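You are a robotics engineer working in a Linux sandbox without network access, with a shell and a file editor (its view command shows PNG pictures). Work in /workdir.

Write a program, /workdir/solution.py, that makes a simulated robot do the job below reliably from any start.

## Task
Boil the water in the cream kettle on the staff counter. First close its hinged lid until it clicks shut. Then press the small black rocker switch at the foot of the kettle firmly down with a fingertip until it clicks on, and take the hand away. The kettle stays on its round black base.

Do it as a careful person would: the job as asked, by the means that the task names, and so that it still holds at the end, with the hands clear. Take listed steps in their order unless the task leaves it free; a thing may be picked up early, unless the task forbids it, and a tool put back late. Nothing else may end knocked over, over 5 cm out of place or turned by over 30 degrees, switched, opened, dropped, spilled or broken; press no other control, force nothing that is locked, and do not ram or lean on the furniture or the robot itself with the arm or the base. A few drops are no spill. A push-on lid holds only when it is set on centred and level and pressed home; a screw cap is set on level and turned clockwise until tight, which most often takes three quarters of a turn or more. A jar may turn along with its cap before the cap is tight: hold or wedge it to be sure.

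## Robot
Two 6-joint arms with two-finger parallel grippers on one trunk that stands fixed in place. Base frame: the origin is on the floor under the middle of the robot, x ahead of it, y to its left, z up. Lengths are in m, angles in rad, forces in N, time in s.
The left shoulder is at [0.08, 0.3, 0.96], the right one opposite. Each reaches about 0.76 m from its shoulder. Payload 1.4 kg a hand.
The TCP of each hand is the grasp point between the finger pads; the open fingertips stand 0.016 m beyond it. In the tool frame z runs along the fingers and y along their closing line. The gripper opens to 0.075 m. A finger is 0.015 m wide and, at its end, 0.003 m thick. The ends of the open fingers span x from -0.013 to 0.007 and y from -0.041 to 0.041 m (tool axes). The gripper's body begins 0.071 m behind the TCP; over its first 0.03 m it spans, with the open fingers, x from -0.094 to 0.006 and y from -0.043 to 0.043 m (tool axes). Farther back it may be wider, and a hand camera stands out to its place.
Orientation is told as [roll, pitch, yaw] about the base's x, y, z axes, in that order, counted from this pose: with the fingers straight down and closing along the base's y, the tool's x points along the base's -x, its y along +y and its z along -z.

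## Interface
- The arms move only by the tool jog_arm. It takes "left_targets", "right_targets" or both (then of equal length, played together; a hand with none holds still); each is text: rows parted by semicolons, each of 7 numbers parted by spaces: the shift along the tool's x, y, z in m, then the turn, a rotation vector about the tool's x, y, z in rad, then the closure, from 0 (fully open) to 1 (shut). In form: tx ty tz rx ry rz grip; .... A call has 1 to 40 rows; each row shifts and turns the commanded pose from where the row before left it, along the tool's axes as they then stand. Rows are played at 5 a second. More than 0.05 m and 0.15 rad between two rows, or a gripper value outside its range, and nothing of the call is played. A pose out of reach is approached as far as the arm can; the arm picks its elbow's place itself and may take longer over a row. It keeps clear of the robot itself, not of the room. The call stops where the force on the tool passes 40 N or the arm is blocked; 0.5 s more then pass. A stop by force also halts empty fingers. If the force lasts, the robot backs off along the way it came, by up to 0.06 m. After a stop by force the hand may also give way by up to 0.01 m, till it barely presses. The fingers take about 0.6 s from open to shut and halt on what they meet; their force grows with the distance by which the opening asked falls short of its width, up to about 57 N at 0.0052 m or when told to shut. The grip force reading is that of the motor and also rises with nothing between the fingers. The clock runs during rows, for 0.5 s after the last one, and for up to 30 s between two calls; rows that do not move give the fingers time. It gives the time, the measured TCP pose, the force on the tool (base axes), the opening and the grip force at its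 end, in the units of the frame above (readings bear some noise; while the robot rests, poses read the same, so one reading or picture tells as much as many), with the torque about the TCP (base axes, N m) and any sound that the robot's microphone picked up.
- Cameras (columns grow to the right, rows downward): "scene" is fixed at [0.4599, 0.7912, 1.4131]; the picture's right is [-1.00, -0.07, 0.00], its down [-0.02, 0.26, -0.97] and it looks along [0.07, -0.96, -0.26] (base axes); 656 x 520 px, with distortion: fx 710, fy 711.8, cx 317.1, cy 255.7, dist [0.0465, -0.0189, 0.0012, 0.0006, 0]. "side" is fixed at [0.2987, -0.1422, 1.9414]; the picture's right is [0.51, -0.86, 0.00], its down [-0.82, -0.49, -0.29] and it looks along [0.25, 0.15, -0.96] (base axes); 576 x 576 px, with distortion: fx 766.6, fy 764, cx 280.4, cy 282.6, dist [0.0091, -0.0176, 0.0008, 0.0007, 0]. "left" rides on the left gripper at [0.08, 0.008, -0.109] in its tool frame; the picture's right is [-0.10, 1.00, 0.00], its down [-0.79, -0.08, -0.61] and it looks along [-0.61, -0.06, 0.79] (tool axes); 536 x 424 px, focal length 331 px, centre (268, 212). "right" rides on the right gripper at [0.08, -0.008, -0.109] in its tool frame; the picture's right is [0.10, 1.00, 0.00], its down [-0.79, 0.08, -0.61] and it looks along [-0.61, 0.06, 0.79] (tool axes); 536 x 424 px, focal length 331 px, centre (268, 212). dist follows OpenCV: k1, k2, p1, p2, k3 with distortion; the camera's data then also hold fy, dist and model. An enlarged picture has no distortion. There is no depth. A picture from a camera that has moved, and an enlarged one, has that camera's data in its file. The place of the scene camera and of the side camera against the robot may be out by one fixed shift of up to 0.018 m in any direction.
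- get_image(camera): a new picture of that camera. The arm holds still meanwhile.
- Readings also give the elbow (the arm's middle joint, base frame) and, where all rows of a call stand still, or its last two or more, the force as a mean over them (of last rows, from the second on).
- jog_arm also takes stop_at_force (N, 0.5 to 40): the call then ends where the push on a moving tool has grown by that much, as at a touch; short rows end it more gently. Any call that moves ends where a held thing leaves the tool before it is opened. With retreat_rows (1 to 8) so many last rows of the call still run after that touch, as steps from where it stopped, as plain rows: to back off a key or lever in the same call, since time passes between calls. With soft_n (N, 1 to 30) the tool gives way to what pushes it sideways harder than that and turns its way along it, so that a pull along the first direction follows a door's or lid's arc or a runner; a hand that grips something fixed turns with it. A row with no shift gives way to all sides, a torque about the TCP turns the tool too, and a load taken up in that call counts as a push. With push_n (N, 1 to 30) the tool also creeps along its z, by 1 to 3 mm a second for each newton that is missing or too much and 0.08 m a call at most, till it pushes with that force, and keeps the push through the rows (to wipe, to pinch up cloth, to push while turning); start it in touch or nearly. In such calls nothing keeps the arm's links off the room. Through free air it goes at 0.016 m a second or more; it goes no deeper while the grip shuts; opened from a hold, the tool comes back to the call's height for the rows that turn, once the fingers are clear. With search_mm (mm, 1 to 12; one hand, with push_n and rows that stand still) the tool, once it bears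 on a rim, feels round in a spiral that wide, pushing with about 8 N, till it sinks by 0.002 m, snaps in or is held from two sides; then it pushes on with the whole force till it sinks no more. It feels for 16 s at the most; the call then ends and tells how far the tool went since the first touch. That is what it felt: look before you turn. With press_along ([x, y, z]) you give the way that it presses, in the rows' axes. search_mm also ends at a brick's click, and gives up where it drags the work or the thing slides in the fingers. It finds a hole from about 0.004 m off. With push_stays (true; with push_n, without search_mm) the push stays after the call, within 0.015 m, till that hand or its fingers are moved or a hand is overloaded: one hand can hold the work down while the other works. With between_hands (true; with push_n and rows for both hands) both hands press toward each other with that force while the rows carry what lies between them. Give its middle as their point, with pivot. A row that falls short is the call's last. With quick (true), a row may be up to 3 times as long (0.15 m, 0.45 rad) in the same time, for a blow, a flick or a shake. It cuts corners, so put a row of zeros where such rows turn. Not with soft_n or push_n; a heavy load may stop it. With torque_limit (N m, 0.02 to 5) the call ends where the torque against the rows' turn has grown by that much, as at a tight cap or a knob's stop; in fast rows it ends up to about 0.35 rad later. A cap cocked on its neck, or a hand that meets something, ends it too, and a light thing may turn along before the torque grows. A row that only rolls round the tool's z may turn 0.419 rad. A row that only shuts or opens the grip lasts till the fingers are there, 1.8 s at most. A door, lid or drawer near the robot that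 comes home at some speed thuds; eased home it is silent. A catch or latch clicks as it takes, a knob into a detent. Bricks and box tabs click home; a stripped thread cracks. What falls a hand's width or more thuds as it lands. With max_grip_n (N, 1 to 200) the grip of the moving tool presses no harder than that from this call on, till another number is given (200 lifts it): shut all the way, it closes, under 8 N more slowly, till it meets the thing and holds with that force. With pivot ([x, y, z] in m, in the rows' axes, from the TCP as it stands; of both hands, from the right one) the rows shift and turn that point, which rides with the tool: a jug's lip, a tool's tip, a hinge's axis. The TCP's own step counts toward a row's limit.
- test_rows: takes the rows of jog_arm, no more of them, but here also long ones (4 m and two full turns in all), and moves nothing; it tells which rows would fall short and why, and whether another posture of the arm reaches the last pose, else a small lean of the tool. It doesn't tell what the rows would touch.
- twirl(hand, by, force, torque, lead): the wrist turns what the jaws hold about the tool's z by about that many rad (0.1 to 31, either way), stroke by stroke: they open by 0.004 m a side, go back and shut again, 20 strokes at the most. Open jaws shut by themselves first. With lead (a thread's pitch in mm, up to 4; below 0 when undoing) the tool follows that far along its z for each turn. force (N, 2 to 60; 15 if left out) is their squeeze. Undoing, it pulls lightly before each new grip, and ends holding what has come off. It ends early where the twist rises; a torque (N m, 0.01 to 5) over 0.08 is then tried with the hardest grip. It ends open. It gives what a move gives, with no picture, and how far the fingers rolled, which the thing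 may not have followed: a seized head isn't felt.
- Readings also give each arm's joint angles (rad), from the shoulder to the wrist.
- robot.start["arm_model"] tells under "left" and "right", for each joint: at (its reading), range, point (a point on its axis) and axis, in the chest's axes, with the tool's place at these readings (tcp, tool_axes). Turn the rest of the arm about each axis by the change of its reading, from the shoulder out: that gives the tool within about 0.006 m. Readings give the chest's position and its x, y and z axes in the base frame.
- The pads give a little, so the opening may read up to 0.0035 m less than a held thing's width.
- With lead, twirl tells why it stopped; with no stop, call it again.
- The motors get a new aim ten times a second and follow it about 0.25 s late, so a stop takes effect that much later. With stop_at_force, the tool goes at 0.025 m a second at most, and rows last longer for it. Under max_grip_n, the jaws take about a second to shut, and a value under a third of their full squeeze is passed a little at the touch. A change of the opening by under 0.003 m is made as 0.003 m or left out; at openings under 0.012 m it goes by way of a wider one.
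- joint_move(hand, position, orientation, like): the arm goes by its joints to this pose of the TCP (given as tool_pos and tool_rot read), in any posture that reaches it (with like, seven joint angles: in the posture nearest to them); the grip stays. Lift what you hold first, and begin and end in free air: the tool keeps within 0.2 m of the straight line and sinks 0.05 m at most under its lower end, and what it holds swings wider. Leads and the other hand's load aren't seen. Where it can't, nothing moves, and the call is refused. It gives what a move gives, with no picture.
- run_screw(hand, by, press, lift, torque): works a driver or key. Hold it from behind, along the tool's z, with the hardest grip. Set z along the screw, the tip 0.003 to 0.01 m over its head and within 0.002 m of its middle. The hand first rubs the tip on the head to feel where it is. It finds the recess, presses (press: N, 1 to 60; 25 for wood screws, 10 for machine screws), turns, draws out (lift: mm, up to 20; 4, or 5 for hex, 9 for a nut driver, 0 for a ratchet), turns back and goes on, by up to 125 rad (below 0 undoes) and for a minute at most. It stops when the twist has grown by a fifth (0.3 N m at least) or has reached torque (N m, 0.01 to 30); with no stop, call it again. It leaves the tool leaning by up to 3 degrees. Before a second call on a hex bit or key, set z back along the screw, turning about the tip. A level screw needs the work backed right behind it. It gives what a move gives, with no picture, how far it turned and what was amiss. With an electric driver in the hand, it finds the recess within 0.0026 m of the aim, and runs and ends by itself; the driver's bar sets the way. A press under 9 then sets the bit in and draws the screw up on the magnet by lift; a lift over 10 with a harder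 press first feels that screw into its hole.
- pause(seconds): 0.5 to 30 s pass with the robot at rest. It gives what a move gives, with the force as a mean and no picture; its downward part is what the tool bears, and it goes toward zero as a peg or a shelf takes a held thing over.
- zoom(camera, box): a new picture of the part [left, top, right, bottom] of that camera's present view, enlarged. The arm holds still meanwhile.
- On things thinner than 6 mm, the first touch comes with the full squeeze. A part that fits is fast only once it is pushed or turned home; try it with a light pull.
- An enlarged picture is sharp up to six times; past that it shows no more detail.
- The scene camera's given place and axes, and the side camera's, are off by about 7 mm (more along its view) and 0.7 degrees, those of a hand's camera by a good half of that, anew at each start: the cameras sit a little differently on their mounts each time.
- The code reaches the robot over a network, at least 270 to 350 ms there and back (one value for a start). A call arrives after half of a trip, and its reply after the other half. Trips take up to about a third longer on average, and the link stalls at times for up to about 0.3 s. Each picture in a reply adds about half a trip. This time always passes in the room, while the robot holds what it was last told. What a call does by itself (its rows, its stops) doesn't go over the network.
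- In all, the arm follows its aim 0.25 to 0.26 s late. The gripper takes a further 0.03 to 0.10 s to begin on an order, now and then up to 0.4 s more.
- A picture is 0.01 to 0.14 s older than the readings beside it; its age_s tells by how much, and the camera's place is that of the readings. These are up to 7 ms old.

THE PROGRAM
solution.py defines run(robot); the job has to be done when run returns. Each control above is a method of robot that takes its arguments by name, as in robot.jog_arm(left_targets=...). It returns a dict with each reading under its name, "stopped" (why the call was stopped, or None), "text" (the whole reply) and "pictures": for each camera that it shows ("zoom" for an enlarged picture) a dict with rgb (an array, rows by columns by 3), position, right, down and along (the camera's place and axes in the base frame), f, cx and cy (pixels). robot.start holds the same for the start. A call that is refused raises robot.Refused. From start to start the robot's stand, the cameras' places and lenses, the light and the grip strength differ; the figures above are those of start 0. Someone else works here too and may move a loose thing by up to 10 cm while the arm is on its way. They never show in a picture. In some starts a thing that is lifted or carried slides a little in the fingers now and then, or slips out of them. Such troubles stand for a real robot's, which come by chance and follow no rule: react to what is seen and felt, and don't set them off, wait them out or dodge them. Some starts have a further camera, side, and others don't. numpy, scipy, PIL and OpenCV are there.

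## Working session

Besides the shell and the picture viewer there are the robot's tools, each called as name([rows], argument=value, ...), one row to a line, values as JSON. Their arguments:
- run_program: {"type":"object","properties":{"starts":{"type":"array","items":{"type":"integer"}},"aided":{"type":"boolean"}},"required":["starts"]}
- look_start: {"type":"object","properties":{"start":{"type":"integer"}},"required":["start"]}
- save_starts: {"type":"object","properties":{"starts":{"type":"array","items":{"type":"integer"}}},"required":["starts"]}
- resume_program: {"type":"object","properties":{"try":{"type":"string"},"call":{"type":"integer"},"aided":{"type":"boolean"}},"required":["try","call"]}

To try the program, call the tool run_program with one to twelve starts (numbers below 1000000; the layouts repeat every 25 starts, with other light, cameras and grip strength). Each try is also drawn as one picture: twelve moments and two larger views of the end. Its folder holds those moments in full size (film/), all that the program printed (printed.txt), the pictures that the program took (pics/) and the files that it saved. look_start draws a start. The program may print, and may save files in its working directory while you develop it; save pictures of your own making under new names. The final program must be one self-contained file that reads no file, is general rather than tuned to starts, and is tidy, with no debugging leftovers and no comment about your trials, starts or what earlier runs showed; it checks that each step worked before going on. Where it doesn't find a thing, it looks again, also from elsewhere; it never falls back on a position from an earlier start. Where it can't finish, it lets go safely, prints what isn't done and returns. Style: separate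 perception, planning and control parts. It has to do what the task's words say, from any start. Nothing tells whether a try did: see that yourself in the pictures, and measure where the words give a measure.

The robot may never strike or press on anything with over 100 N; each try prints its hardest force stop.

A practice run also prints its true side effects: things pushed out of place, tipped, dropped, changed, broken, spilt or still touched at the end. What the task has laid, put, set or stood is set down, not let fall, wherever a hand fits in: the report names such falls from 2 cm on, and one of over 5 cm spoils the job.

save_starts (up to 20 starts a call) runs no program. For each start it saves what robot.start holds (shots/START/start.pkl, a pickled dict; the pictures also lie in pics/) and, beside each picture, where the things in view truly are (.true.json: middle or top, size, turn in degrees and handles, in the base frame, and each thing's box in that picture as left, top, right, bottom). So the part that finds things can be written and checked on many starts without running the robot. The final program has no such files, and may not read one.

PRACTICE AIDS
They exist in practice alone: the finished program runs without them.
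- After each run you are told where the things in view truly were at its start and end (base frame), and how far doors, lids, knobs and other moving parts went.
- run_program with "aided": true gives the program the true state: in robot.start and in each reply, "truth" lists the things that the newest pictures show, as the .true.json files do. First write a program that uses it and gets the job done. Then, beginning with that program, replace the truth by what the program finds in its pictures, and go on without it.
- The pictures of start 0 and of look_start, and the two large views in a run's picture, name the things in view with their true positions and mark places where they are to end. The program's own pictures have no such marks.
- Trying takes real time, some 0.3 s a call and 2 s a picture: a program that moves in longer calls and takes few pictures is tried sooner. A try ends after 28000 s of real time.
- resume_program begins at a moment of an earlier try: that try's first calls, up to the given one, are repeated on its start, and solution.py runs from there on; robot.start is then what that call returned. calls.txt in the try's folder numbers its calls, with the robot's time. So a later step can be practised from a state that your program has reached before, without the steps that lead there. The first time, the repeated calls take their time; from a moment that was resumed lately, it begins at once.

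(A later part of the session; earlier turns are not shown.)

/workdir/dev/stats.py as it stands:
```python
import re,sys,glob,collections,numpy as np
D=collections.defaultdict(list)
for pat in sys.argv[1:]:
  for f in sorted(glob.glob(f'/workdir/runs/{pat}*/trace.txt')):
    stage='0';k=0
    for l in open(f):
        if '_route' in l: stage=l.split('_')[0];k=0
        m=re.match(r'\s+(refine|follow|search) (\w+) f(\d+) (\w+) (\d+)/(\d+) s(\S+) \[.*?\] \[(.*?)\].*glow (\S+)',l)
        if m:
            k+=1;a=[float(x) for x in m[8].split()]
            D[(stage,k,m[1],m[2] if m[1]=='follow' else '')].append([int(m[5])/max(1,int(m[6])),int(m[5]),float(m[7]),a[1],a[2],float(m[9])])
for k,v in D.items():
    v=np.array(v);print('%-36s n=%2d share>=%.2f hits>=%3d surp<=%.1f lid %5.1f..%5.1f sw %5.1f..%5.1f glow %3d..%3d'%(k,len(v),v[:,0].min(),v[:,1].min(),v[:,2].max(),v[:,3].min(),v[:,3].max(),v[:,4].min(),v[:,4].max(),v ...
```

run_program(starts=[22,23,24,30,31,32,33,34,35,36,37,38])

```text
start 22: the program ran to its end; ended at 100 s after 76 calls; force stops 0; side effects: none; picture: runs/013_start22/film.png
truly, at the start (base frame, m): kettle lid middle [0.691, -0.053, 1.132], turned to 81.8 degrees (shut 0.0, open 82.0); kettle switch middle [0.593, -0.055, 0.898], turned to -0.0 degrees (shut 0.0, open 14.0); mug middle [0.72, -0.35, 0.907], turned -155.0 degrees; microwave timer dial middle [0.74, 0.377, 0.957], turned to 0.0 degrees (shut 0.0, open 300.0); mug middle [0.72, -0.5, 0.907], turned -129.0 degrees; microwave power dial middle [0.74, 0.377, 1.054], turned to 180.0 degrees (shut 0.0, open 180.0); kettle middle [0.69, -0.031, 0.974], turned -90.0 degrees; kettle base middle [0.69, 0.0, 0.871], turned -90.0 degrees; spoon drawer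 middle [0.718, 0.55, 0.718], slid to 0.0 (shut 0.0, open 0.36)
truly, at the end (base frame, m): kettle lid middle [0.691, -0.003, 1.075], turned to -0.0 degrees (shut 0.0, open 82.0); kettle switch middle [0.595, -0.055, 0.889], turned to 14.0 degrees (shut 0.0, open 14.0); kettle middle [0.69, -0.031, 0.974], turned -90.0 degrees; kettle base middle [0.69, 0.0, 0.871], turned -90.0 degrees; microwave power dial middle [0.74, 0.377, 1.054], turned to 180.0 degrees (shut 0.0, open 180.0); mug middle [0.72, -0.35, 0.907], turned -155.0 degrees; microwave timer dial middle [0.74, 0.377, 0.957], turned to 0.0 degrees (shut 0.0, open 300.0)
truly, parts that move: kettle lid turns from 0 (shut) to 82 (open) degrees: 81.8 at the start, -0 to 81.8 on the way, -0 at the end; kettle switch turns from 0 (shut) to 14 (open) degrees: -0 at the start, -0 to 14 on the way, 14 at the end; microwave timer dial turns from 0 (shut) to 300 (open) degrees: 0 at the start, 0 to 0 on the way, 0 at the end; microwave power dial turns from 0 (shut) to 180 (open) degrees: 180 at the start, 180 to 180 on the way, 180 at the end; spoon drawer slides from 0 (shut) to 360 (open) mm: 0 at the start, 0 to 0 on the way, 0 at the end
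Done: the lid is latched, the kettle is switched on and the hands are clear.
| swing r15 | latch l15 [ 24.8  19.4 225.9] 8.0N c1 [ 26.5  19.9 222.3] | switch r48 sw[110.1   0.1  41.5] 7.5N c1 sw[111.1  -0.3  32.3] t 98.5

start 23: the program ran to its end; ended at 99 s after 75 calls; force stops 0; side effects: none; picture: runs/013_start23/film.png
truly, at the start (base frame, m): kettle lid middle [0.691, -0.053, 1.132], turned to 81.8 degrees (shut 0.0, open 82.0); kettle switch middle [0.593, -0.055, 0.898], turned to -0.0 degrees (shut 0.0, open 14.0); mug middle [0.72, -0.35, 0.907], turned -155.0 degrees; microwave timer dial middle [0.74, 0.377, 0.957], turned to 0.0 degrees (shut 0.0, open 300.0); mug middle [0.72, -0.5, 0.907], turned -129.0 degrees; microwave power dial middle [0.74, 0.377, 1.054], turned to 180.0 degrees (shut 0.0, open 180.0); kettle middle [0.69, -0.031, 0.974], turned -90.0 degrees; kettle base middle [0.69, 0.0, 0.871], turned -90.0 degrees; spoon drawer middle [0.718, 0.55, 0.718], slid to 0.0 (shut 0.0, open 0.36)
truly, at the end (base frame, m): kettle lid middle [0.691, -0.003, 1.075], turned to -0.0 degrees (shut 0.0, open 82.0); kettle switch middle [0.595, -0.055, 0.889], turned to 14.0 degrees (shut 0.0, open 14.0); kettle middle [0.69, -0.031, 0.974], turned -90.0 degrees; kettle base middle [0.69, 0.0, 0.871], turned -90.0 degrees; microwave power dial middle [0.74, 0.377, 1.054], turned to 180.0 degrees (shut 0.0, open 180.0); microwave timer dial middle [0.74, 0.377, 0.957], turned to 0.0 degrees (shut 0.0, open 300.0); mug middle [0.72, -0.35, 0.907], turned -155.0 degrees
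truly, parts that move: kettle lid turns from 0 (shut) to 82 (open) degrees: 81.8 at the start, -0 to 81.8 on the way, -0 at the end; kettle switch turns from 0 (shut) to 14 (open) degrees: -0 at the start, -0 to 14 on the way, 14 at the end; microwave timer dial turns from 0 (shut) to 300 (open) degrees: 0 at the start, 0 to 0 on the way, 0 at the end; microwave power dial turns from 0 (shut) to 180 (open) degrees: 180 at the start, 180 to 180 on the way, 180 at the end; spoon drawer slides from 0 (shut) to 360 (open) mm: 0 at the start, 0 to 0 on the way, 0 at the end
Done: the lid is latched, the kettle is switched on and the hands are clear.
| swing r15 | latch l15 [ 23.7  18.5 227.7] 8.0N c1 [ 26.5  18.8 228.4] | switch r48 sw[110.    0.1  42.6] 7.5N c1 sw[110.8  -0.4  31.5] t 97.3

start 24: the program ran to its end; ended at 105 s after 76 calls; force stops 0; side effects: none; picture: runs/013_start24/film.png
truly, at the start (base frame, m): kettle lid middle [0.691, -0.053, 1.132], turned to 81.8 degrees (shut 0.0, open 82.0); kettle switch middle [0.593, -0.055, 0.898], turned to -0.0 degrees (shut 0.0, open 14.0); mug middle [0.72, -0.35, 0.907], turned -155.0 degrees; mug middle [0.72, -0.5, 0.907], turned -129.0 degrees; kettle middle [0.69, -0.031, 0.974], turned -90.0 degrees; kettle base middle [0.69, 0.0, 0.871], turned -90.0 degrees; spoon drawer middle [0.718, 0.55, 0.718], slid to 0.0 (shut 0.0, open 0.36)
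truly, at the end (base frame, m): kettle lid middle [0.691, -0.003, 1.075], turned to -0.0 degrees (shut 0.0, open 82.0); kettle switch middle [0.595, -0.055, 0.889], turned to 14.0 degrees (shut 0.0, open 14.0); kettle middle [0.69, -0.031, 0.974], turned -90.0 degrees; kettle base middle [0.69, 0.0, 0.871], turned -90.0 degrees; mug middle [0.72, -0.35, 0.907], turned -155.0 degrees; microwave timer dial middle [0.74, 0.377, 0.957], turned to 0.0 degrees (shut 0.0, open 300.0)
truly, parts that move: kettle lid turns from 0 (shut) to 82 (open) degrees: 81.8 at the start, -0 to 81.8 on the way, -0 at the end; kettle switch turns from 0 (shut) to 14 (open) degrees: -0 at the start, -0 to 14 on the way, 14 at the end; spoon drawer slides from 0 (shut) to 360 (open) mm: 0 at the start, 0 to 0 on the way, 0 at the end; microwave timer dial turns from 0 (shut) to 300 (open) degrees: 0 at the start, 0 to 0 on the way, 0 at the end; microwave power dial turns from 0 (shut) to 180 (open) degrees: 180 at the start, 180 to 180 on the way, 180 at the end
Done: the lid is latched, the kettle is switched on and the hands are clear.
| swing r15 | latch l15 [ 24.6  20.4 226.5] 14.0N c1 [ 27.8  18.9 221.5] | switch r48 sw[111.1  -0.3  41.6] 6.0N c1 sw[112.7  -0.8  31.5] t 103.3

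start 30: the program ran to its end; ended at 102 s after 75 calls; force stops 0; side effects: none; picture: runs/013_start30/film.png
truly, at the start (base frame, m): kettle lid middle [0.691, -0.053, 1.132], turned to 81.8 degrees (shut 0.0, open 82.0); kettle switch middle [0.593, -0.055, 0.898], turned to -0.0 degrees (shut 0.0, open 14.0); mug middle [0.72, -0.35, 0.907], turned -155.0 degrees; microwave timer dial middle [0.74, 0.377, 0.957], turned to 0.0 degrees (shut 0.0, open 300.0); mug middle [0.72, -0.5, 0.907], turned -129.0 degrees; microwave power dial middle [0.74, 0.377, 1.054], turned to 180.0 degrees (shut 0.0, open 180.0); kettle middle [0.69, -0.031, 0.974], turned -90.0 degrees; kettle base middle [0.69, 0.0, 0.871], turned -90.0 degrees; spoon drawer middle [0.718, 0.55, 0.718], slid to 0.0 (shut 0.0, open 0.36)
truly, at the end (base frame, m): kettle lid middle [0.691, -0.003, 1.075], turned to -0.0 degrees (shut 0.0, open 82.0); kettle switch middle [0.595, -0.055, 0.889], turned to 14.0 degrees (shut 0.0, open 14.0); kettle middle [0.69, -0.031, 0.974], turned -90.0 degrees; kettle base middle [0.69, 0.0, 0.871], turned -90.0 degrees; microwave power dial middle [0.74, 0.377, 1.054], turned to 180.0 degrees (shut 0.0, open 180.0); mug middle [0.72, -0.35, 0.907], turned -155.0 degrees; microwave timer dial middle [0.74, 0.377, 0.957], turned to 0.0 degrees (shut 0.0, open 300.0)
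truly, parts that move: kettle lid turns from 0 (shut) to 82 (open) degrees: 81.8 at the start, -0 to 81.8 on the way, -0 at the end; kettle switch turns from 0 (shut) to 14 (open) degrees: -0 at the start, -0 to 14 on the way, 14 at the end; microwave timer dial turns from 0 (shut) to 300 (open) degrees: 0 at the start, 0 to 0 on the way, 0 at the end; microwave power dial turns from 0 (shut) to 180 (open) degrees: 180 at the start, 180 to 180 on the way, 180 at the end; spoon drawer slides from 0 (shut) to 360 (open) mm: 0 at the start, 0 to 0 on the way, 0 at the end
Done: the lid is latched, the kettle is switched on and the hands are clear.
| swing r15 | latch l15 [ 25.4  20.1 225.7] 8.0N c1 [ 27.6  20.  222.3] | switch r48 sw[109.6   0.2  41.1] 6.0N c1 sw[109.3  -0.7  32.2] t 100.2

start 31: the program ran to its end; ended at 99 s after 75 calls; force stops 0; side effects: none; picture: runs/013_start31/film.png
truly, at the start (base frame, m): kettle lid middle [0.691, -0.103, 1.132], turned to 81.8 degrees (shut 0.0, open 82.0); kettle switch middle [0.593, -0.105, 0.898], turned to -0.0 degrees (shut 0.0, open 14.0); microwave timer dial middle [0.74, 0.326, 0.957], turned to 0.0 degrees (shut 0.0, open 300.0); kettle middle [0.69, -0.081, 0.974], turned -90.0 degrees; microwave power dial middle [0.74, 0.326, 1.054], turned to 180.0 degrees (shut 0.0, open 180.0); kettle base middle [0.69, -0.05, 0.871], turned -90.0 degrees; mug middle [0.72, -0.55, 0.907], turned -129.0 degrees; spoon drawer middle [0.718, 0.5, 0.718], slid to 0.0 (shut 0.0, open 0.36)
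truly, at the end (base frame, m): kettle lid middle [0.691, -0.053, 1.075], turned to -0.0 degrees (shut 0.0, open 82.0); kettle switch middle [0.595, -0.105, 0.889], turned to 14.0 degrees (shut 0.0, open 14.0); kettle middle [0.69, -0.081, 0.974], turned -90.0 degrees; kettle base middle [0.69, -0.05, 0.871], turned -90.0 degrees; microwave power dial middle [0.74, 0.326, 1.054], turned to 180.0 degrees (shut 0.0, open 180.0); microwave timer dial middle [0.74, 0.326, 0.957], turned to 0.0 degrees (shut 0.0, open 300.0); mug middle [0.72, -0.4, 0.907], turned -155.0 degrees
truly, parts that move: kettle lid turns from 0 (shut) to 82 (open) degrees: 81.8 at the start, -0 to 81.8 on the way, -0 at the end; kettle switch turns from 0 (shut) to 14 (open) degrees: -0 at the start, -0 to 14 on the way, 14 at the end; microwave timer dial turns from 0 (shut) to 300 (open) degrees: 0 at the start, 0 to 0 on the way, 0 at the end; microwave power dial turns from 0 (shut) to 180 (open) degrees: 180 at the start, 180 to 180 on the way, 180 at the end; spoon drawer slides from 0 (shut) to 360 (open) mm: 0 at the start, 0 to 0 on the way, 0 at the end
Done: the lid is latched, the kettle is switched on and the hands are clear.
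| swing r15 | latch r15 [ 25.9  19.6 226.3] 8.0N c1 [ 27.1  20.6 221.3] | switch r48 sw[111.4   0.5  42.6] 7.5N c1 sw[113.   -0.   32.6] t 98.0

start 32: the program ran to its end; ended at 106 s after 77 calls; force stops 0; side effects: none; picture: runs/013_start32/film.png
truly, at the start (base frame, m): kettle lid middle [0.691, -0.003, 1.132], turned to 81.8 degrees (shut 0.0, open 82.0); kettle switch middle [0.593, -0.005, 0.898], turned to -0.0 degrees (shut 0.0, open 14.0); mug middle [0.72, -0.3, 0.907], turned -155.0 degrees; mug middle [0.72, -0.45, 0.907], turned -129.0 degrees; microwave timer dial middle [0.74, 0.427, 0.957], turned to 0.0 degrees (shut 0.0, open 300.0); kettle base middle [0.69, 0.05, 0.871], turned -90.0 degrees; microwave power dial middle [0.74, 0.427, 1.054], turned to 180.0 degrees (shut 0.0, open 180.0); kettle middle [0.69, 0.019, 0.974], turned -90.0 degrees
truly, at the end (base frame, m): kettle lid middle [0.691, 0.047, 1.075], turned to -0.0 degrees (shut 0.0, open 82.0); kettle switch middle [0.595, -0.005, 0.889], turned to 14.0 degrees (shut 0.0, open 14.0); kettle middle [0.69, 0.019, 0.974], turned -90.0 degrees; kettle base middle [0.69, 0.05, 0.871], turned -90.0 degrees; mug middle [0.72, -0.3, 0.907], turned -155.0 degrees; microwave power dial middle [0.74, 0.427, 1.054], turned to 180.0 degrees (shut 0.0, open 180.0); microwave timer dial middle [0.74, 0.427, 0.957], turned to 0.0 degrees (shut 0.0, open 300.0)
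truly, parts that move: kettle lid turns from 0 (shut) to 82 (open) degrees: 81.8 at the start, -0 to 81.8 on the way, -0 at the end; kettle switch turns from 0 (shut) to 14 (open) degrees: -0 at the start, -0 to 14 on the way, 14 at the end; microwave timer dial turns from 0 (shut) to 300 (open) degrees: 0 at the start, 0 to 0 on the way, 0 at the end; microwave power dial turns from 0 (shut) to 180 (open) degrees: 180 at the start, 180 to 180 on the way, 180 at the end
Done: the lid is latched, the kettle is switched on and the hands are clear.
| swing r10 | latch l20 [ 25.3  19.  226.5] 12.0N c1 [ 26.   16.5 221.6] | switch r48 sw[109.6  -0.2  41.1] 7.5N c1 sw[111.6  -0.7  31.5] t 104.5

start 33: the program ran to its end; ended at 109 s after 76 calls; force stops 0; side effects: none; picture: runs/013_start33/film.png
truly, at the start (base frame, m): kettle lid middle [0.691, -0.053, 1.132], turned to 81.8 degrees (shut 0.0, open 82.0); kettle switch middle [0.593, -0.055, 0.898], turned to -0.0 degrees (shut 0.0, open 14.0); mug middle [0.72, -0.35, 0.907], turned -155.0 degrees; microwave timer dial middle [0.74, 0.377, 0.957], turned to 0.0 degrees (shut 0.0, open 300.0); mug middle [0.72, -0.5, 0.907], turned -129.0 degrees; microwave power dial middle [0.74, 0.377, 1.054], turned to 180.0 degrees (shut 0.0, open 180.0); kettle middle [0.69, -0.031, 0.974], turned -90.0 degrees; kettle base middle [0.69, 0.0, 0.871], turned -90.0 degrees; spoon drawer middle [0.718, 0.55, 0.718], slid to 0.0 (shut 0.0, open 0.36)
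truly, at the end (base frame, m): kettle lid middle [0.691, -0.003, 1.075], turned to -0.0 degrees (shut 0.0, open 82.0); kettle switch middle [0.595, -0.055, 0.889], turned to 14.0 degrees (shut 0.0, open 14.0); kettle middle [0.69, -0.031, 0.974], turned -90.0 degrees; kettle base middle [0.69, 0.0, 0.871], turned -90.0 degrees; microwave power dial middle [0.74, 0.377, 1.054], turned to 180.0 degrees (shut 0.0, open 180.0); microwave timer dial middle [0.74, 0.377, 0.957], turned to 0.0 degrees (shut 0.0, open 300.0); mug middle [0.72, -0.35, 0.907], turned -155.0 degrees
truly, parts that move: kettle lid turns from 0 (shut) to 82 (open) degrees: 81.8 at the start, -0 to 81.8 on the way, -0 at the end; kettle switch turns from 0 (shut) to 14 (open) degrees: -0 at the start, -0 to 14 on the way, 14 at the end; microwave timer dial turns from 0 (shut) to 300 (open) degrees: 0 at the start, 0 to 0 on the way, 0 at the end; microwave power dial turns from 0 (shut) to 180 (open) degrees: 180 at the start, 180 to 180 on the way, 180 at the end; spoon drawer slides from 0 (shut) to 360 (open) mm: 0 at the start, 0 to 0 on the way, 0 at the end
Done: the lid is latched, the kettle is switched on and the hands are clear.
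| swing r15 | latch r15 [ 26.7  20.3 226.1] 14.0N c1 [ 27.9  19.4 221. ] | switch r48 sw[110.8  -0.3  41. ] 7.5N c1 sw[111.6  -0.6  30.9] t 108.1

start 34: the program ran to its end; ended at 109 s after 77 calls; force stops 0; side effects: none; picture: runs/013_start34/film.png
truly, at the start (base frame, m): kettle lid middle [0.691, -0.003, 1.132], turned to 81.8 degrees (shut 0.0, open 82.0); kettle switch middle [0.593, -0.005, 0.898], turned to -0.0 degrees (shut 0.0, open 14.0); mug middle [0.72, -0.3, 0.907], turned -155.0 degrees; mug middle [0.72, -0.45, 0.907], turned -129.0 degrees; microwave timer dial middle [0.74, 0.427, 0.957], turned to 0.0 degrees (shut 0.0, open 300.0); kettle base middle [0.69, 0.05, 0.871], turned -90.0 degrees; microwave power dial middle [0.74, 0.427, 1.054], turned to 180.0 degrees (shut 0.0, open 180.0); kettle middle [0.69, 0.019, 0.974], turned -90.0 degrees
truly, at the end (base frame, m): kettle lid middle [0.691, 0.047, 1.075], turned to -0.0 degrees (shut 0.0, open 82.0); kettle switch middle [0.595, -0.005, 0.889], turned to 14.0 degrees (shut 0.0, open 14.0); kettle middle [0.69, 0.019, 0.974], turned -90.0 degrees; kettle base middle [0.69, 0.05, 0.871], turned -90.0 degrees; mug middle [0.72, -0.3, 0.907], turned -155.0 degrees; microwave power dial middle [0.74, 0.427, 1.054], turned to 180.0 degrees (shut 0.0, open 180.0); microwave timer dial middle [0.74, 0.427, 0.957], turned to 0.0 degrees (shut 0.0, open 300.0)
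truly, parts that move: kettle lid turns from 0 (shut) to 82 (open) degrees: 81.8 at the start, -0 to 81.8 on the way, -0 at the end; kettle switch turns from 0 (shut) to 14 (open) degrees: -0 at the start, -0 to 14 on the way, 14 at the end; microwave timer dial turns from 0 (shut) to 300 (open) degrees: 0 at the start, 0 to 0 on the way, 0 at the end; microwave power dial turns from 0 (shut) to 180 (open) degrees: 180 at the start, 180 to 180 on the way, 180 at the end
Done: the lid is latched, the kettle is switched on and the hands are clear.
| swing r10 | latch l20 [ 24.1  19.  226.2] 12.0N c1 [ 28.4  19.  224. ] | switch r48 sw[107.6  -0.   41.9] 7.5N c1 sw[109.6   0.1  32.4] t 107.9

start 35: the program ran to its end; ended at 105 s after 75 calls; force stops 0; side effects: none; picture: runs/013_start35/film.png
truly, at the start (base frame, m): kettle lid middle [0.691, -0.053, 1.132], turned to 81.8 degrees (shut 0.0, open 82.0); kettle switch middle [0.593, -0.055, 0.898], turned to -0.0 degrees (shut 0.0, open 14.0); mug middle [0.72, -0.35, 0.907], turned -155.0 degrees; microwave timer dial middle [0.74, 0.377, 0.957], turned to 0.0 degrees (shut 0.0, open 300.0); mug middle [0.72, -0.5, 0.907], turned -129.0 degrees; microwave power dial middle [0.74, 0.377, 1.054], turned to 180.0 degrees (shut 0.0, open 180.0); kettle middle [0.69, -0.031, 0.974], turned -90.0 degrees; kettle base middle [0.69, 0.0, 0.871], turned -90.0 degrees; spoon drawer middle [0.718, 0.55, 0.718], slid to 0.0 (shut 0.0, open 0.36)
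truly, at the end (base frame, m): kettle lid middle [0.691, -0.003, 1.075], turned to -0.0 degrees (shut 0.0, open 82.0); kettle switch middle [0.595, -0.055, 0.889], turned to 14.0 degrees (shut 0.0, open 14.0); kettle middle [0.69, -0.031, 0.974], turned -90.0 degrees; kettle base middle [0.69, 0.0, 0.871], turned -90.0 degrees; microwave power dial middle [0.74, 0.377, 1.054], turned to 180.0 degrees (shut 0.0, open 180.0); mug middle [0.72, -0.35, 0.907], turned -155.0 degrees; microwave timer dial middle [0.74, 0.377, 0.957], turned to 0.0 degrees (shut 0.0, open 300.0)
truly, parts that move: kettle lid turns from 0 (shut) to 82 (open) degrees: 81.8 at the start, -0 to 81.8 on the way, -0 at the end; kettle switch turns from 0 (shut) to 14 (open) degrees: -0 at the start, -0 to 14 on the way, 14 at the end; microwave timer dial turns from 0 (shut) to 300 (open) degrees: 0 at the start, 0 to 0 on the way, 0 at the end; microwave power dial turns from 0 (shut) to 180 (open) degrees: 180 at the start, 180 to 180 on the way, 180 at the end; spoon drawer slides from 0 (shut) to 360 (open) mm: 0 at the start, 0 to 0 on the way, 0 at the end
Done: the lid is latched, the kettle is switched on and the hands are clear.
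| swing r10 | latch l15 [ 25.2  19.8 223.8] 10.0N c1 [ 27.7  20.1 220.5] | switch r48 sw[110.5   0.1  40.3] 4.5N c1 sw[110.1  -0.6  33.7] t 103.7

start 36: the program ran to its end; ended at 107 s after 76 calls; force stops 0; side effects: none; picture: runs/013_start36/film.png
truly, at the start (base frame, m): kettle lid middle [0.691, -0.003, 1.132], turned to 81.8 degrees (shut 0.0, open 82.0); kettle switch middle [0.593, -0.005, 0.898], turned to -0.0 degrees (shut 0.0, open 14.0); mug middle [0.72, -0.3, 0.907], turned -155.0 degrees; microwave timer dial middle [0.74, 0.427, 0.957], turned to 0.0 degrees (shut 0.0, open 300.0); kettle base middle [0.69, 0.05, 0.871], turned -90.0 degrees; microwave power dial middle [0.74, 0.427, 1.054], turned to 180.0 degrees (shut 0.0, open 180.0); kettle middle [0.69, 0.019, 0.974], turned -90.0 degrees
truly, at the end (base frame, m): kettle lid middle [0.69, 0.046, 1.075], turned to -0.0 degrees (shut 0.0, open 82.0); kettle switch middle [0.594, -0.005, 0.889], turned to 14.0 degrees (shut 0.0, open 14.0); kettle middle [0.69, 0.018, 0.974], turned -90.0 degrees; kettle base middle [0.69, 0.05, 0.871], turned -90.0 degrees; mug middle [0.72, -0.3, 0.907], turned -155.0 degrees; microwave power dial middle [0.74, 0.427, 1.054], turned to 180.0 degrees (shut 0.0, open 180.0); microwave timer dial middle [0.74, 0.427, 0.957], turned to 0.0 degrees (shut 0.0, open 300.0)
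truly, parts that move: kettle lid turns from 0 (shut) to 82 (open) degrees: 81.8 at the start, -0 to 81.8 on the way, -0 at the end; kettle switch turns from 0 (shut) to 14 (open) degrees: -0 at the start, -0 to 14 on the way, 14 at the end; microwave timer dial turns from 0 (shut) to 300 (open) degrees: 0 at the start, 0 to 0 on the way, 0 at the end; microwave power dial turns from 0 (shut) to 180 (open) degrees: 180 at the start, 180 to 180 on the way, 180 at the end
Done: the lid is latched, the kettle is switched on and the hands are clear.
| swing r10 | latch l20 [ 24.8  19.2 228.4] 8.0N c1 [ 25.7  20.4 224.3] | switch r48 sw[109.4  -0.1  41.6] 10.5N c1 sw[94.7  1.5 34.5] t 105.9

start 37: the program ran to its end; ended at 107 s after 75 calls; force stops 0; side effects: none; picture: runs/013_start37/film.png
truly, at the start (base frame, m): kettle lid middle [0.691, -0.053, 1.132], turned to 81.8 degrees (shut 0.0, open 82.0); kettle switch middle [0.593, -0.055, 0.898], turned to -0.0 degrees (shut 0.0, open 14.0); microwave timer dial middle [0.74, 0.377, 0.957], turned to 0.0 degrees (shut 0.0, open 300.0); mug middle [0.72, -0.5, 0.907], turned -129.0 degrees; microwave power dial middle [0.74, 0.377, 1.054], turned to 180.0 degrees (shut 0.0, open 180.0); kettle middle [0.69, -0.031, 0.974], turned -90.0 degrees; kettle base middle [0.69, 0.0, 0.871], turned -90.0 degrees; spoon drawer middle [0.718, 0.55, 0.718], slid to 0.0 (shut 0.0, open 0.36)
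truly, at the end (base frame, m): kettle lid middle [0.691, -0.003, 1.075], turned to -0.0 degrees (shut 0.0, open 82.0); kettle switch middle [0.595, -0.055, 0.889], turned to 14.0 degrees (shut 0.0, open 14.0); kettle middle [0.69, -0.031, 0.974], turned -90.0 degrees; kettle base middle [0.69, 0.0, 0.871], turned -90.0 degrees; microwave power dial middle [0.74, 0.377, 1.054], turned to 180.0 degrees (shut 0.0, open 180.0); mug middle [0.72, -0.35, 0.907], turned -155.0 degrees; microwave timer dial middle [0.74, 0.377, 0.957], turned to 0.0 degrees (shut 0.0, open 300.0)
truly, parts that move: kettle lid turns from 0 (shut) to 82 (open) degrees: 81.8 at the start, -0 to 81.8 on the way, -0 at the end; kettle switch turns from 0 (shut) to 14 (open) degrees: -0 at the start, -0 to 14 on the way, 14 at the end; microwave timer dial turns from 0 (shut) to 300 (open) degrees: 0 at the start, 0 to 0 on the way, 0 at the end; microwave power dial turns from 0 (shut) to 180 (open) degrees: 180 at the start, 180 to 180 on the way, 180 at the end; spoon drawer slides from 0 (shut) to 360 (open) mm: 0 at the start, 0 to 0 on the way, 0 at the end
Done: the lid is latched, the kettle is switched on and the hands are clear.
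| swing r15 | latch l15 [ 25.2  19.9 226.5] 14.0N c1 [ 23.   21.1 222.2] | switch r48 sw[111.2  -0.2  42.2] 6.0N c1 sw[111.7  -0.5  33.9] t 105.7

start 38: the program ran to its end; ended at 94 s after 74 calls; force stops 0; side effects: none; picture: runs/013_start38/film.png
truly, at the start (base frame, m): kettle lid middle [0.691, -0.003, 1.132], turned to 81.8 degrees (shut 0.0, open 82.0); kettle switch middle [0.593, -0.005, 0.898], turned to -0.0 degrees (shut 0.0, open 14.0); mug middle [0.72, -0.3, 0.907], turned -155.0 degrees; mug middle [0.72, -0.45, 0.907], turned -129.0 degrees; microwave timer dial middle [0.74, 0.427, 0.957], turned to 0.0 degrees (shut 0.0, open 300.0); kettle base middle [0.69, 0.05, 0.871], turned -90.0 degrees; microwave power dial middle [0.74, 0.427, 1.054], turned to 180.0 degrees (shut 0.0, open 180.0); kettle middle [0.69, 0.019, 0.974], turned -90.0 degrees
truly, at the end (base frame, m): kettle lid middle [0.691, 0.047, 1.075], turned to -0.0 degrees (shut 0.0, open 82.0); kettle switch middle [0.595, -0.005, 0.889], turned to 14.0 degrees (shut 0.0, open 14.0); kettle middle [0.69, 0.019, 0.974], turned -90.0 degrees; kettle base middle [0.69, 0.05, 0.871], turned -90.0 degrees; mug middle [0.72, -0.3, 0.907], turned -155.0 degrees; microwave power dial middle [0.74, 0.427, 1.054], turned to 180.0 degrees (shut 0.0, open 180.0); microwave timer dial middle [0.74, 0.427, 0.957], turned to 0.0 degrees (shut 0.0, open 300.0)
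truly, parts that move: kettle lid turns from 0 (shut) to 82 (open) degrees: 81.8 at the start, -0 to 81.8 on the way, -0 at the end; kettle switch turns from 0 (shut) to 14 (open) degrees: -0 at the start, -0 to 14 on the way, 14 at the end; microwave timer dial turns from 0 (shut) to 300 (open) degrees: 0 at the start, 0 to 0 on the way, 0 at the end; microwave power dial turns from 0 (shut) to 180 (open) degrees: 180 at the start, 180 to 180 on the way, 180 at the end
Done: the lid is latched, the kettle is switched on and the hands are clear.
| swing r10 | latch l20 [ 25.   17.5 225.1] 8.0N c1 [ 27.8  20.2 222.8] | switch r48 sw[111.2   0.3  41.8] 6.0N c1 sw[111.1   0.   32.6] t 93.3
```

```bash
cd /workdir && sed -n '/switch_route/,$p' runs/013_start36/trace.txt | cut -c1-200; python3 -B dev/stats.py 013
```

```text
switch_route ('right', 29, 48)
     move right 72.4 sw[191.7  -4.4 127.2] [0.4, 0.6, 1.9] 
   stayed left True 219/224 0.7 [-0.7  0.1 -0. ] -0.1
   refine right f331 True 304/335 s0.4 [0.691 0.052 0.864] [90.8  0.5  1.3] [-1.  8. -7.] [ 0.9 -2.3  0.5] glow 2 tip sw[193.4  -5.2 126.9] true None None
     move right 76.1 sw[111.1  -1.4  61.4] [-9.2, -4.3, -1.4] 
   stayed left True 199/225 1.0 [-1.  0. -0.] 0.0
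   refine right f331 True 330/371 s0.6 [0.691 0.051 0.864] [90.8  0.5  0.5] [ 0.  9. -6.] [ 1.  -2.3  0.4] glow 2 tip sw[111.9  -2.6  59.8] true None None
     move right 78.5 sw[111.3  -1.   54.7] [2.2, 2.4, 2.3] 
     move right 79.6 sw[108.5  -0.3  54. ] [-0.5, 0.6, 0.9] 
     move right 80.7 sw[111.5  -0.1  43.1] [1.5, 1.8, 2.1] 
     move right 81.8 sw[109.4  -0.1  41.6] [0.0, 0.7, 2.4] 
   stayed left True 197/225 1.6 [-1.5  0.3 -0.1] -0.0
    F [ 0.8  0.5 -1.5]
     move right 83.8 sw[105.7  -0.2  40.8] [-11.6, -5.3, 0.1] 
    F [ 1.7  1.  -3. ]
     move right 85.3 sw[103.6   0.2  40.8] [-0.2, 0.2, 3.5] 
    F [ 2.5  1.5 -4.5]
     move right 86.8 sw[100.3   0.2  40.4] [-4.7, -1.5, 3.1] 
    F [ 3.3  2.  -6. ]
     move right 88.3 sw[97.7  0.1 40.2] [2.6, 1.8, 6.0] 
    F [ 3.4  2.  -7.5]
     move right 90.2 sw[96.5  0.9 39.2] [-9.0, -4.0, 3.8] 
    F [ 3.4  2.  -9. ]
     move right 92.1 sw[94.7  0.9 37.5] [-1.9, -0.8, 6.1] 
    F [  3.4   2.  -10.5]
     move right 94.0 sw[94.9  1.4 31.8] [4.9, 3.9, 6.9] click
     move right 96.2 sw[94.7  1.5 34.5] [3.9, 3.1, -1.9] 
     move right 98.2 sw[120.5   0.   52.1] [3.5, 2.2, -1.4] 
     move right 100.0 sw[221.9  -3.5  67.5] [6.9, 3.5, 1.0] 
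     move right 102.3 [-127.1  245.8  216.1] [-1.8, -1.2, -4.4] 
     move right 103.4 [-127.   245.8  216.1] [-0.9, -0.7, -2.2] 
   follow right f331 True 269/318 s1.0 [0.691 0.05  0.864] [90.4 -0.9  0.6] [ 0.  9. -6.] [ 1.6 -2.6  1.1] glow 28 tip [-128.9  242.4  216.6] true None None
   follow right f525 True 410/498 s0.3 [0.69  0.05  0.864] [90.4 -0.6  0.7] [-0.  9. -6.] [ 1.6 -2.6  1.1] glow 48 tip [-128.5  242.1  216.5] true None None
     move left 105.9 [108.2 262.6 196.3] [3.8, -0.4, 2.3] 
   follow left f331 True 252/275 s1.2 [0.69  0.05  0.864] [90.5  0.5 13.6] [1. 7. 4.] [ 1.3  3.3 -7. ] glow 22 tip [108.5 262.3 197.1] true None None
   follow left f550 True 389/437 s0.3 [0.69  0.05  0.864] [90.6  0.4 15.1] [1. 7. 4.] [ 1.3  3.4 -6.9] glow 46 tip [109.  262.1 197. ] true None None
('0', 1, 'search', '')               n=12 share>=0.91 hits>=210 surp<=1.6 lid  80.9.. 82.7 sw  -0.8..  0.3 glow   2..  6
('0', 2, 'follow', 'right')          n=12 share>=0.91 hits>=228 surp<=0.7 lid  81.2.. 82.3 sw  -0.9..  0.9 glow   2..  6
('0', 3, 'follow', 'right')          n=12 share>=0.90 hits>=299 surp<=0.4 lid  81.0.. 82.0 sw  -0.6..  2.1 glow   2..  6
('0', 4, 'follow', 'left')           n=12 share>=0.96 hits>=243 surp<=2.8 lid  80.0.. 82.0 sw  -0.4..  0.6 glow   1..  5
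('0', 5, 'follow', 'left')           n=12 share>=0.97 hits>=321 surp<=0.6 lid  80.8.. 82.0 sw  -0.1..  0.7 glow   1..  5
('swing', 1, 'refine', '')           n=12 share>=0.80 hits>= 64 surp<=1.2 lid  81.5.. 82.8 sw  -0.0..  0.8 glow   0..  0
('swing', 2, 'refine', '')           n=12 share>=0.79 hits>= 95 surp<=1.8 lid  80.9.. 81.3 sw  -0.0..  0.7 glow   0..  0
('swing', 3, 'follow', 'right')      n=12 share>=0.89 hits>=231 surp<=1.4 lid   2.0..  3.0 sw   0.4..  1.4 glow   2..  4
('swing', 4, 'follow', 'right')      n=12 share>=0.88 hits>=366 surp<=0.4 lid   2.0..  2.8 sw   1.5..  3.0 glow   3..  5
('swing', 5, 'follow', 'left')       n=12 share>=0.94 hits>=246 surp<=0.5 lid   2.8..  3.4 sw  -0.1..  0.8 glow   1..  5
('swing', 6, 'follow', 'left')       n=12 share>=0.90 hits>=384 surp<=0.3 lid   2.9..  3.3 sw   0.2..  0.8 glow   1..  5
('latch', 1, 'refine', '')           n=12 share>=0.78 hits>= 92 surp<=1.7 lid   1.7..  4.1 sw   0.2..  0.9 glow   0..  0
('latch', 2, 'refine', '')           n=12 share>=0.82 hits>=111 surp<=1.1 lid   1.7..  4.6 sw   0.2..  0.9 glow   0..  0
('latch', 3, 'follow', 'right')      n=12 share>=0.82 hits>=239 surp<=0.6 lid  -1.3..  0.4 sw   0.5..  1.5 glow   2..  5
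('latch', 4, 'follow', 'right')      n=12 share>=0.79 hits>=370 surp<=0.4 lid  -0.8..  0.8 sw   1.4..  3.7 glow   3..  5
('latch', 5, 'follow', 'left')       n=12 share>=0.90 hits>=256 surp<=1.1 lid   0.3..  1.1 sw  -0.2..  1.8 glow   1..  4
('latch', 6, 'follow', 'left')       n=12 share>=0.88 hits>=382 surp<=0.3 lid   0.1..  0.6 sw   0.3..  0.9 glow   2..  5
('switch', 1, 'refine', '')          n=12 share>=0.91 hits>=279 surp<=0.5 lid   0.1..  0.6 sw   0.5..  1.3 glow   2..  6
('switch', 2, 'refine', '')          n=12 share>=0.89 hits>=302 surp<=1.0 lid   0.1..  0.6 sw  -1.9..  1.5 glow   2..  7
('switch', 3, 'follow', 'right')     n=12 share>=0.79 hits>=239 surp<=1.0 lid  -1.2..  0.4 sw  -1.9..  1.4 glow  22.. 42
('switch', 4, 'follow', 'right')     n=12 share>=0.77 hits>=366 surp<=0.3 lid  -0.6..  0.8 sw  -1.8..  1.6 glow  42.. 61
('switch', 5, 'follow', 'left')      n=12 share>=0.85 hits>=251 surp<=1.3 lid   0.4..  1.0 sw  -1.9.. 14.1 glow  18.. 29
('switch', 6, 'follow', 'left')      n=12 share>=0.89 hits>=389 surp<=1.6 lid   0.1..  0.5 sw  14.1.. 15.2 glow  34.. 53
```

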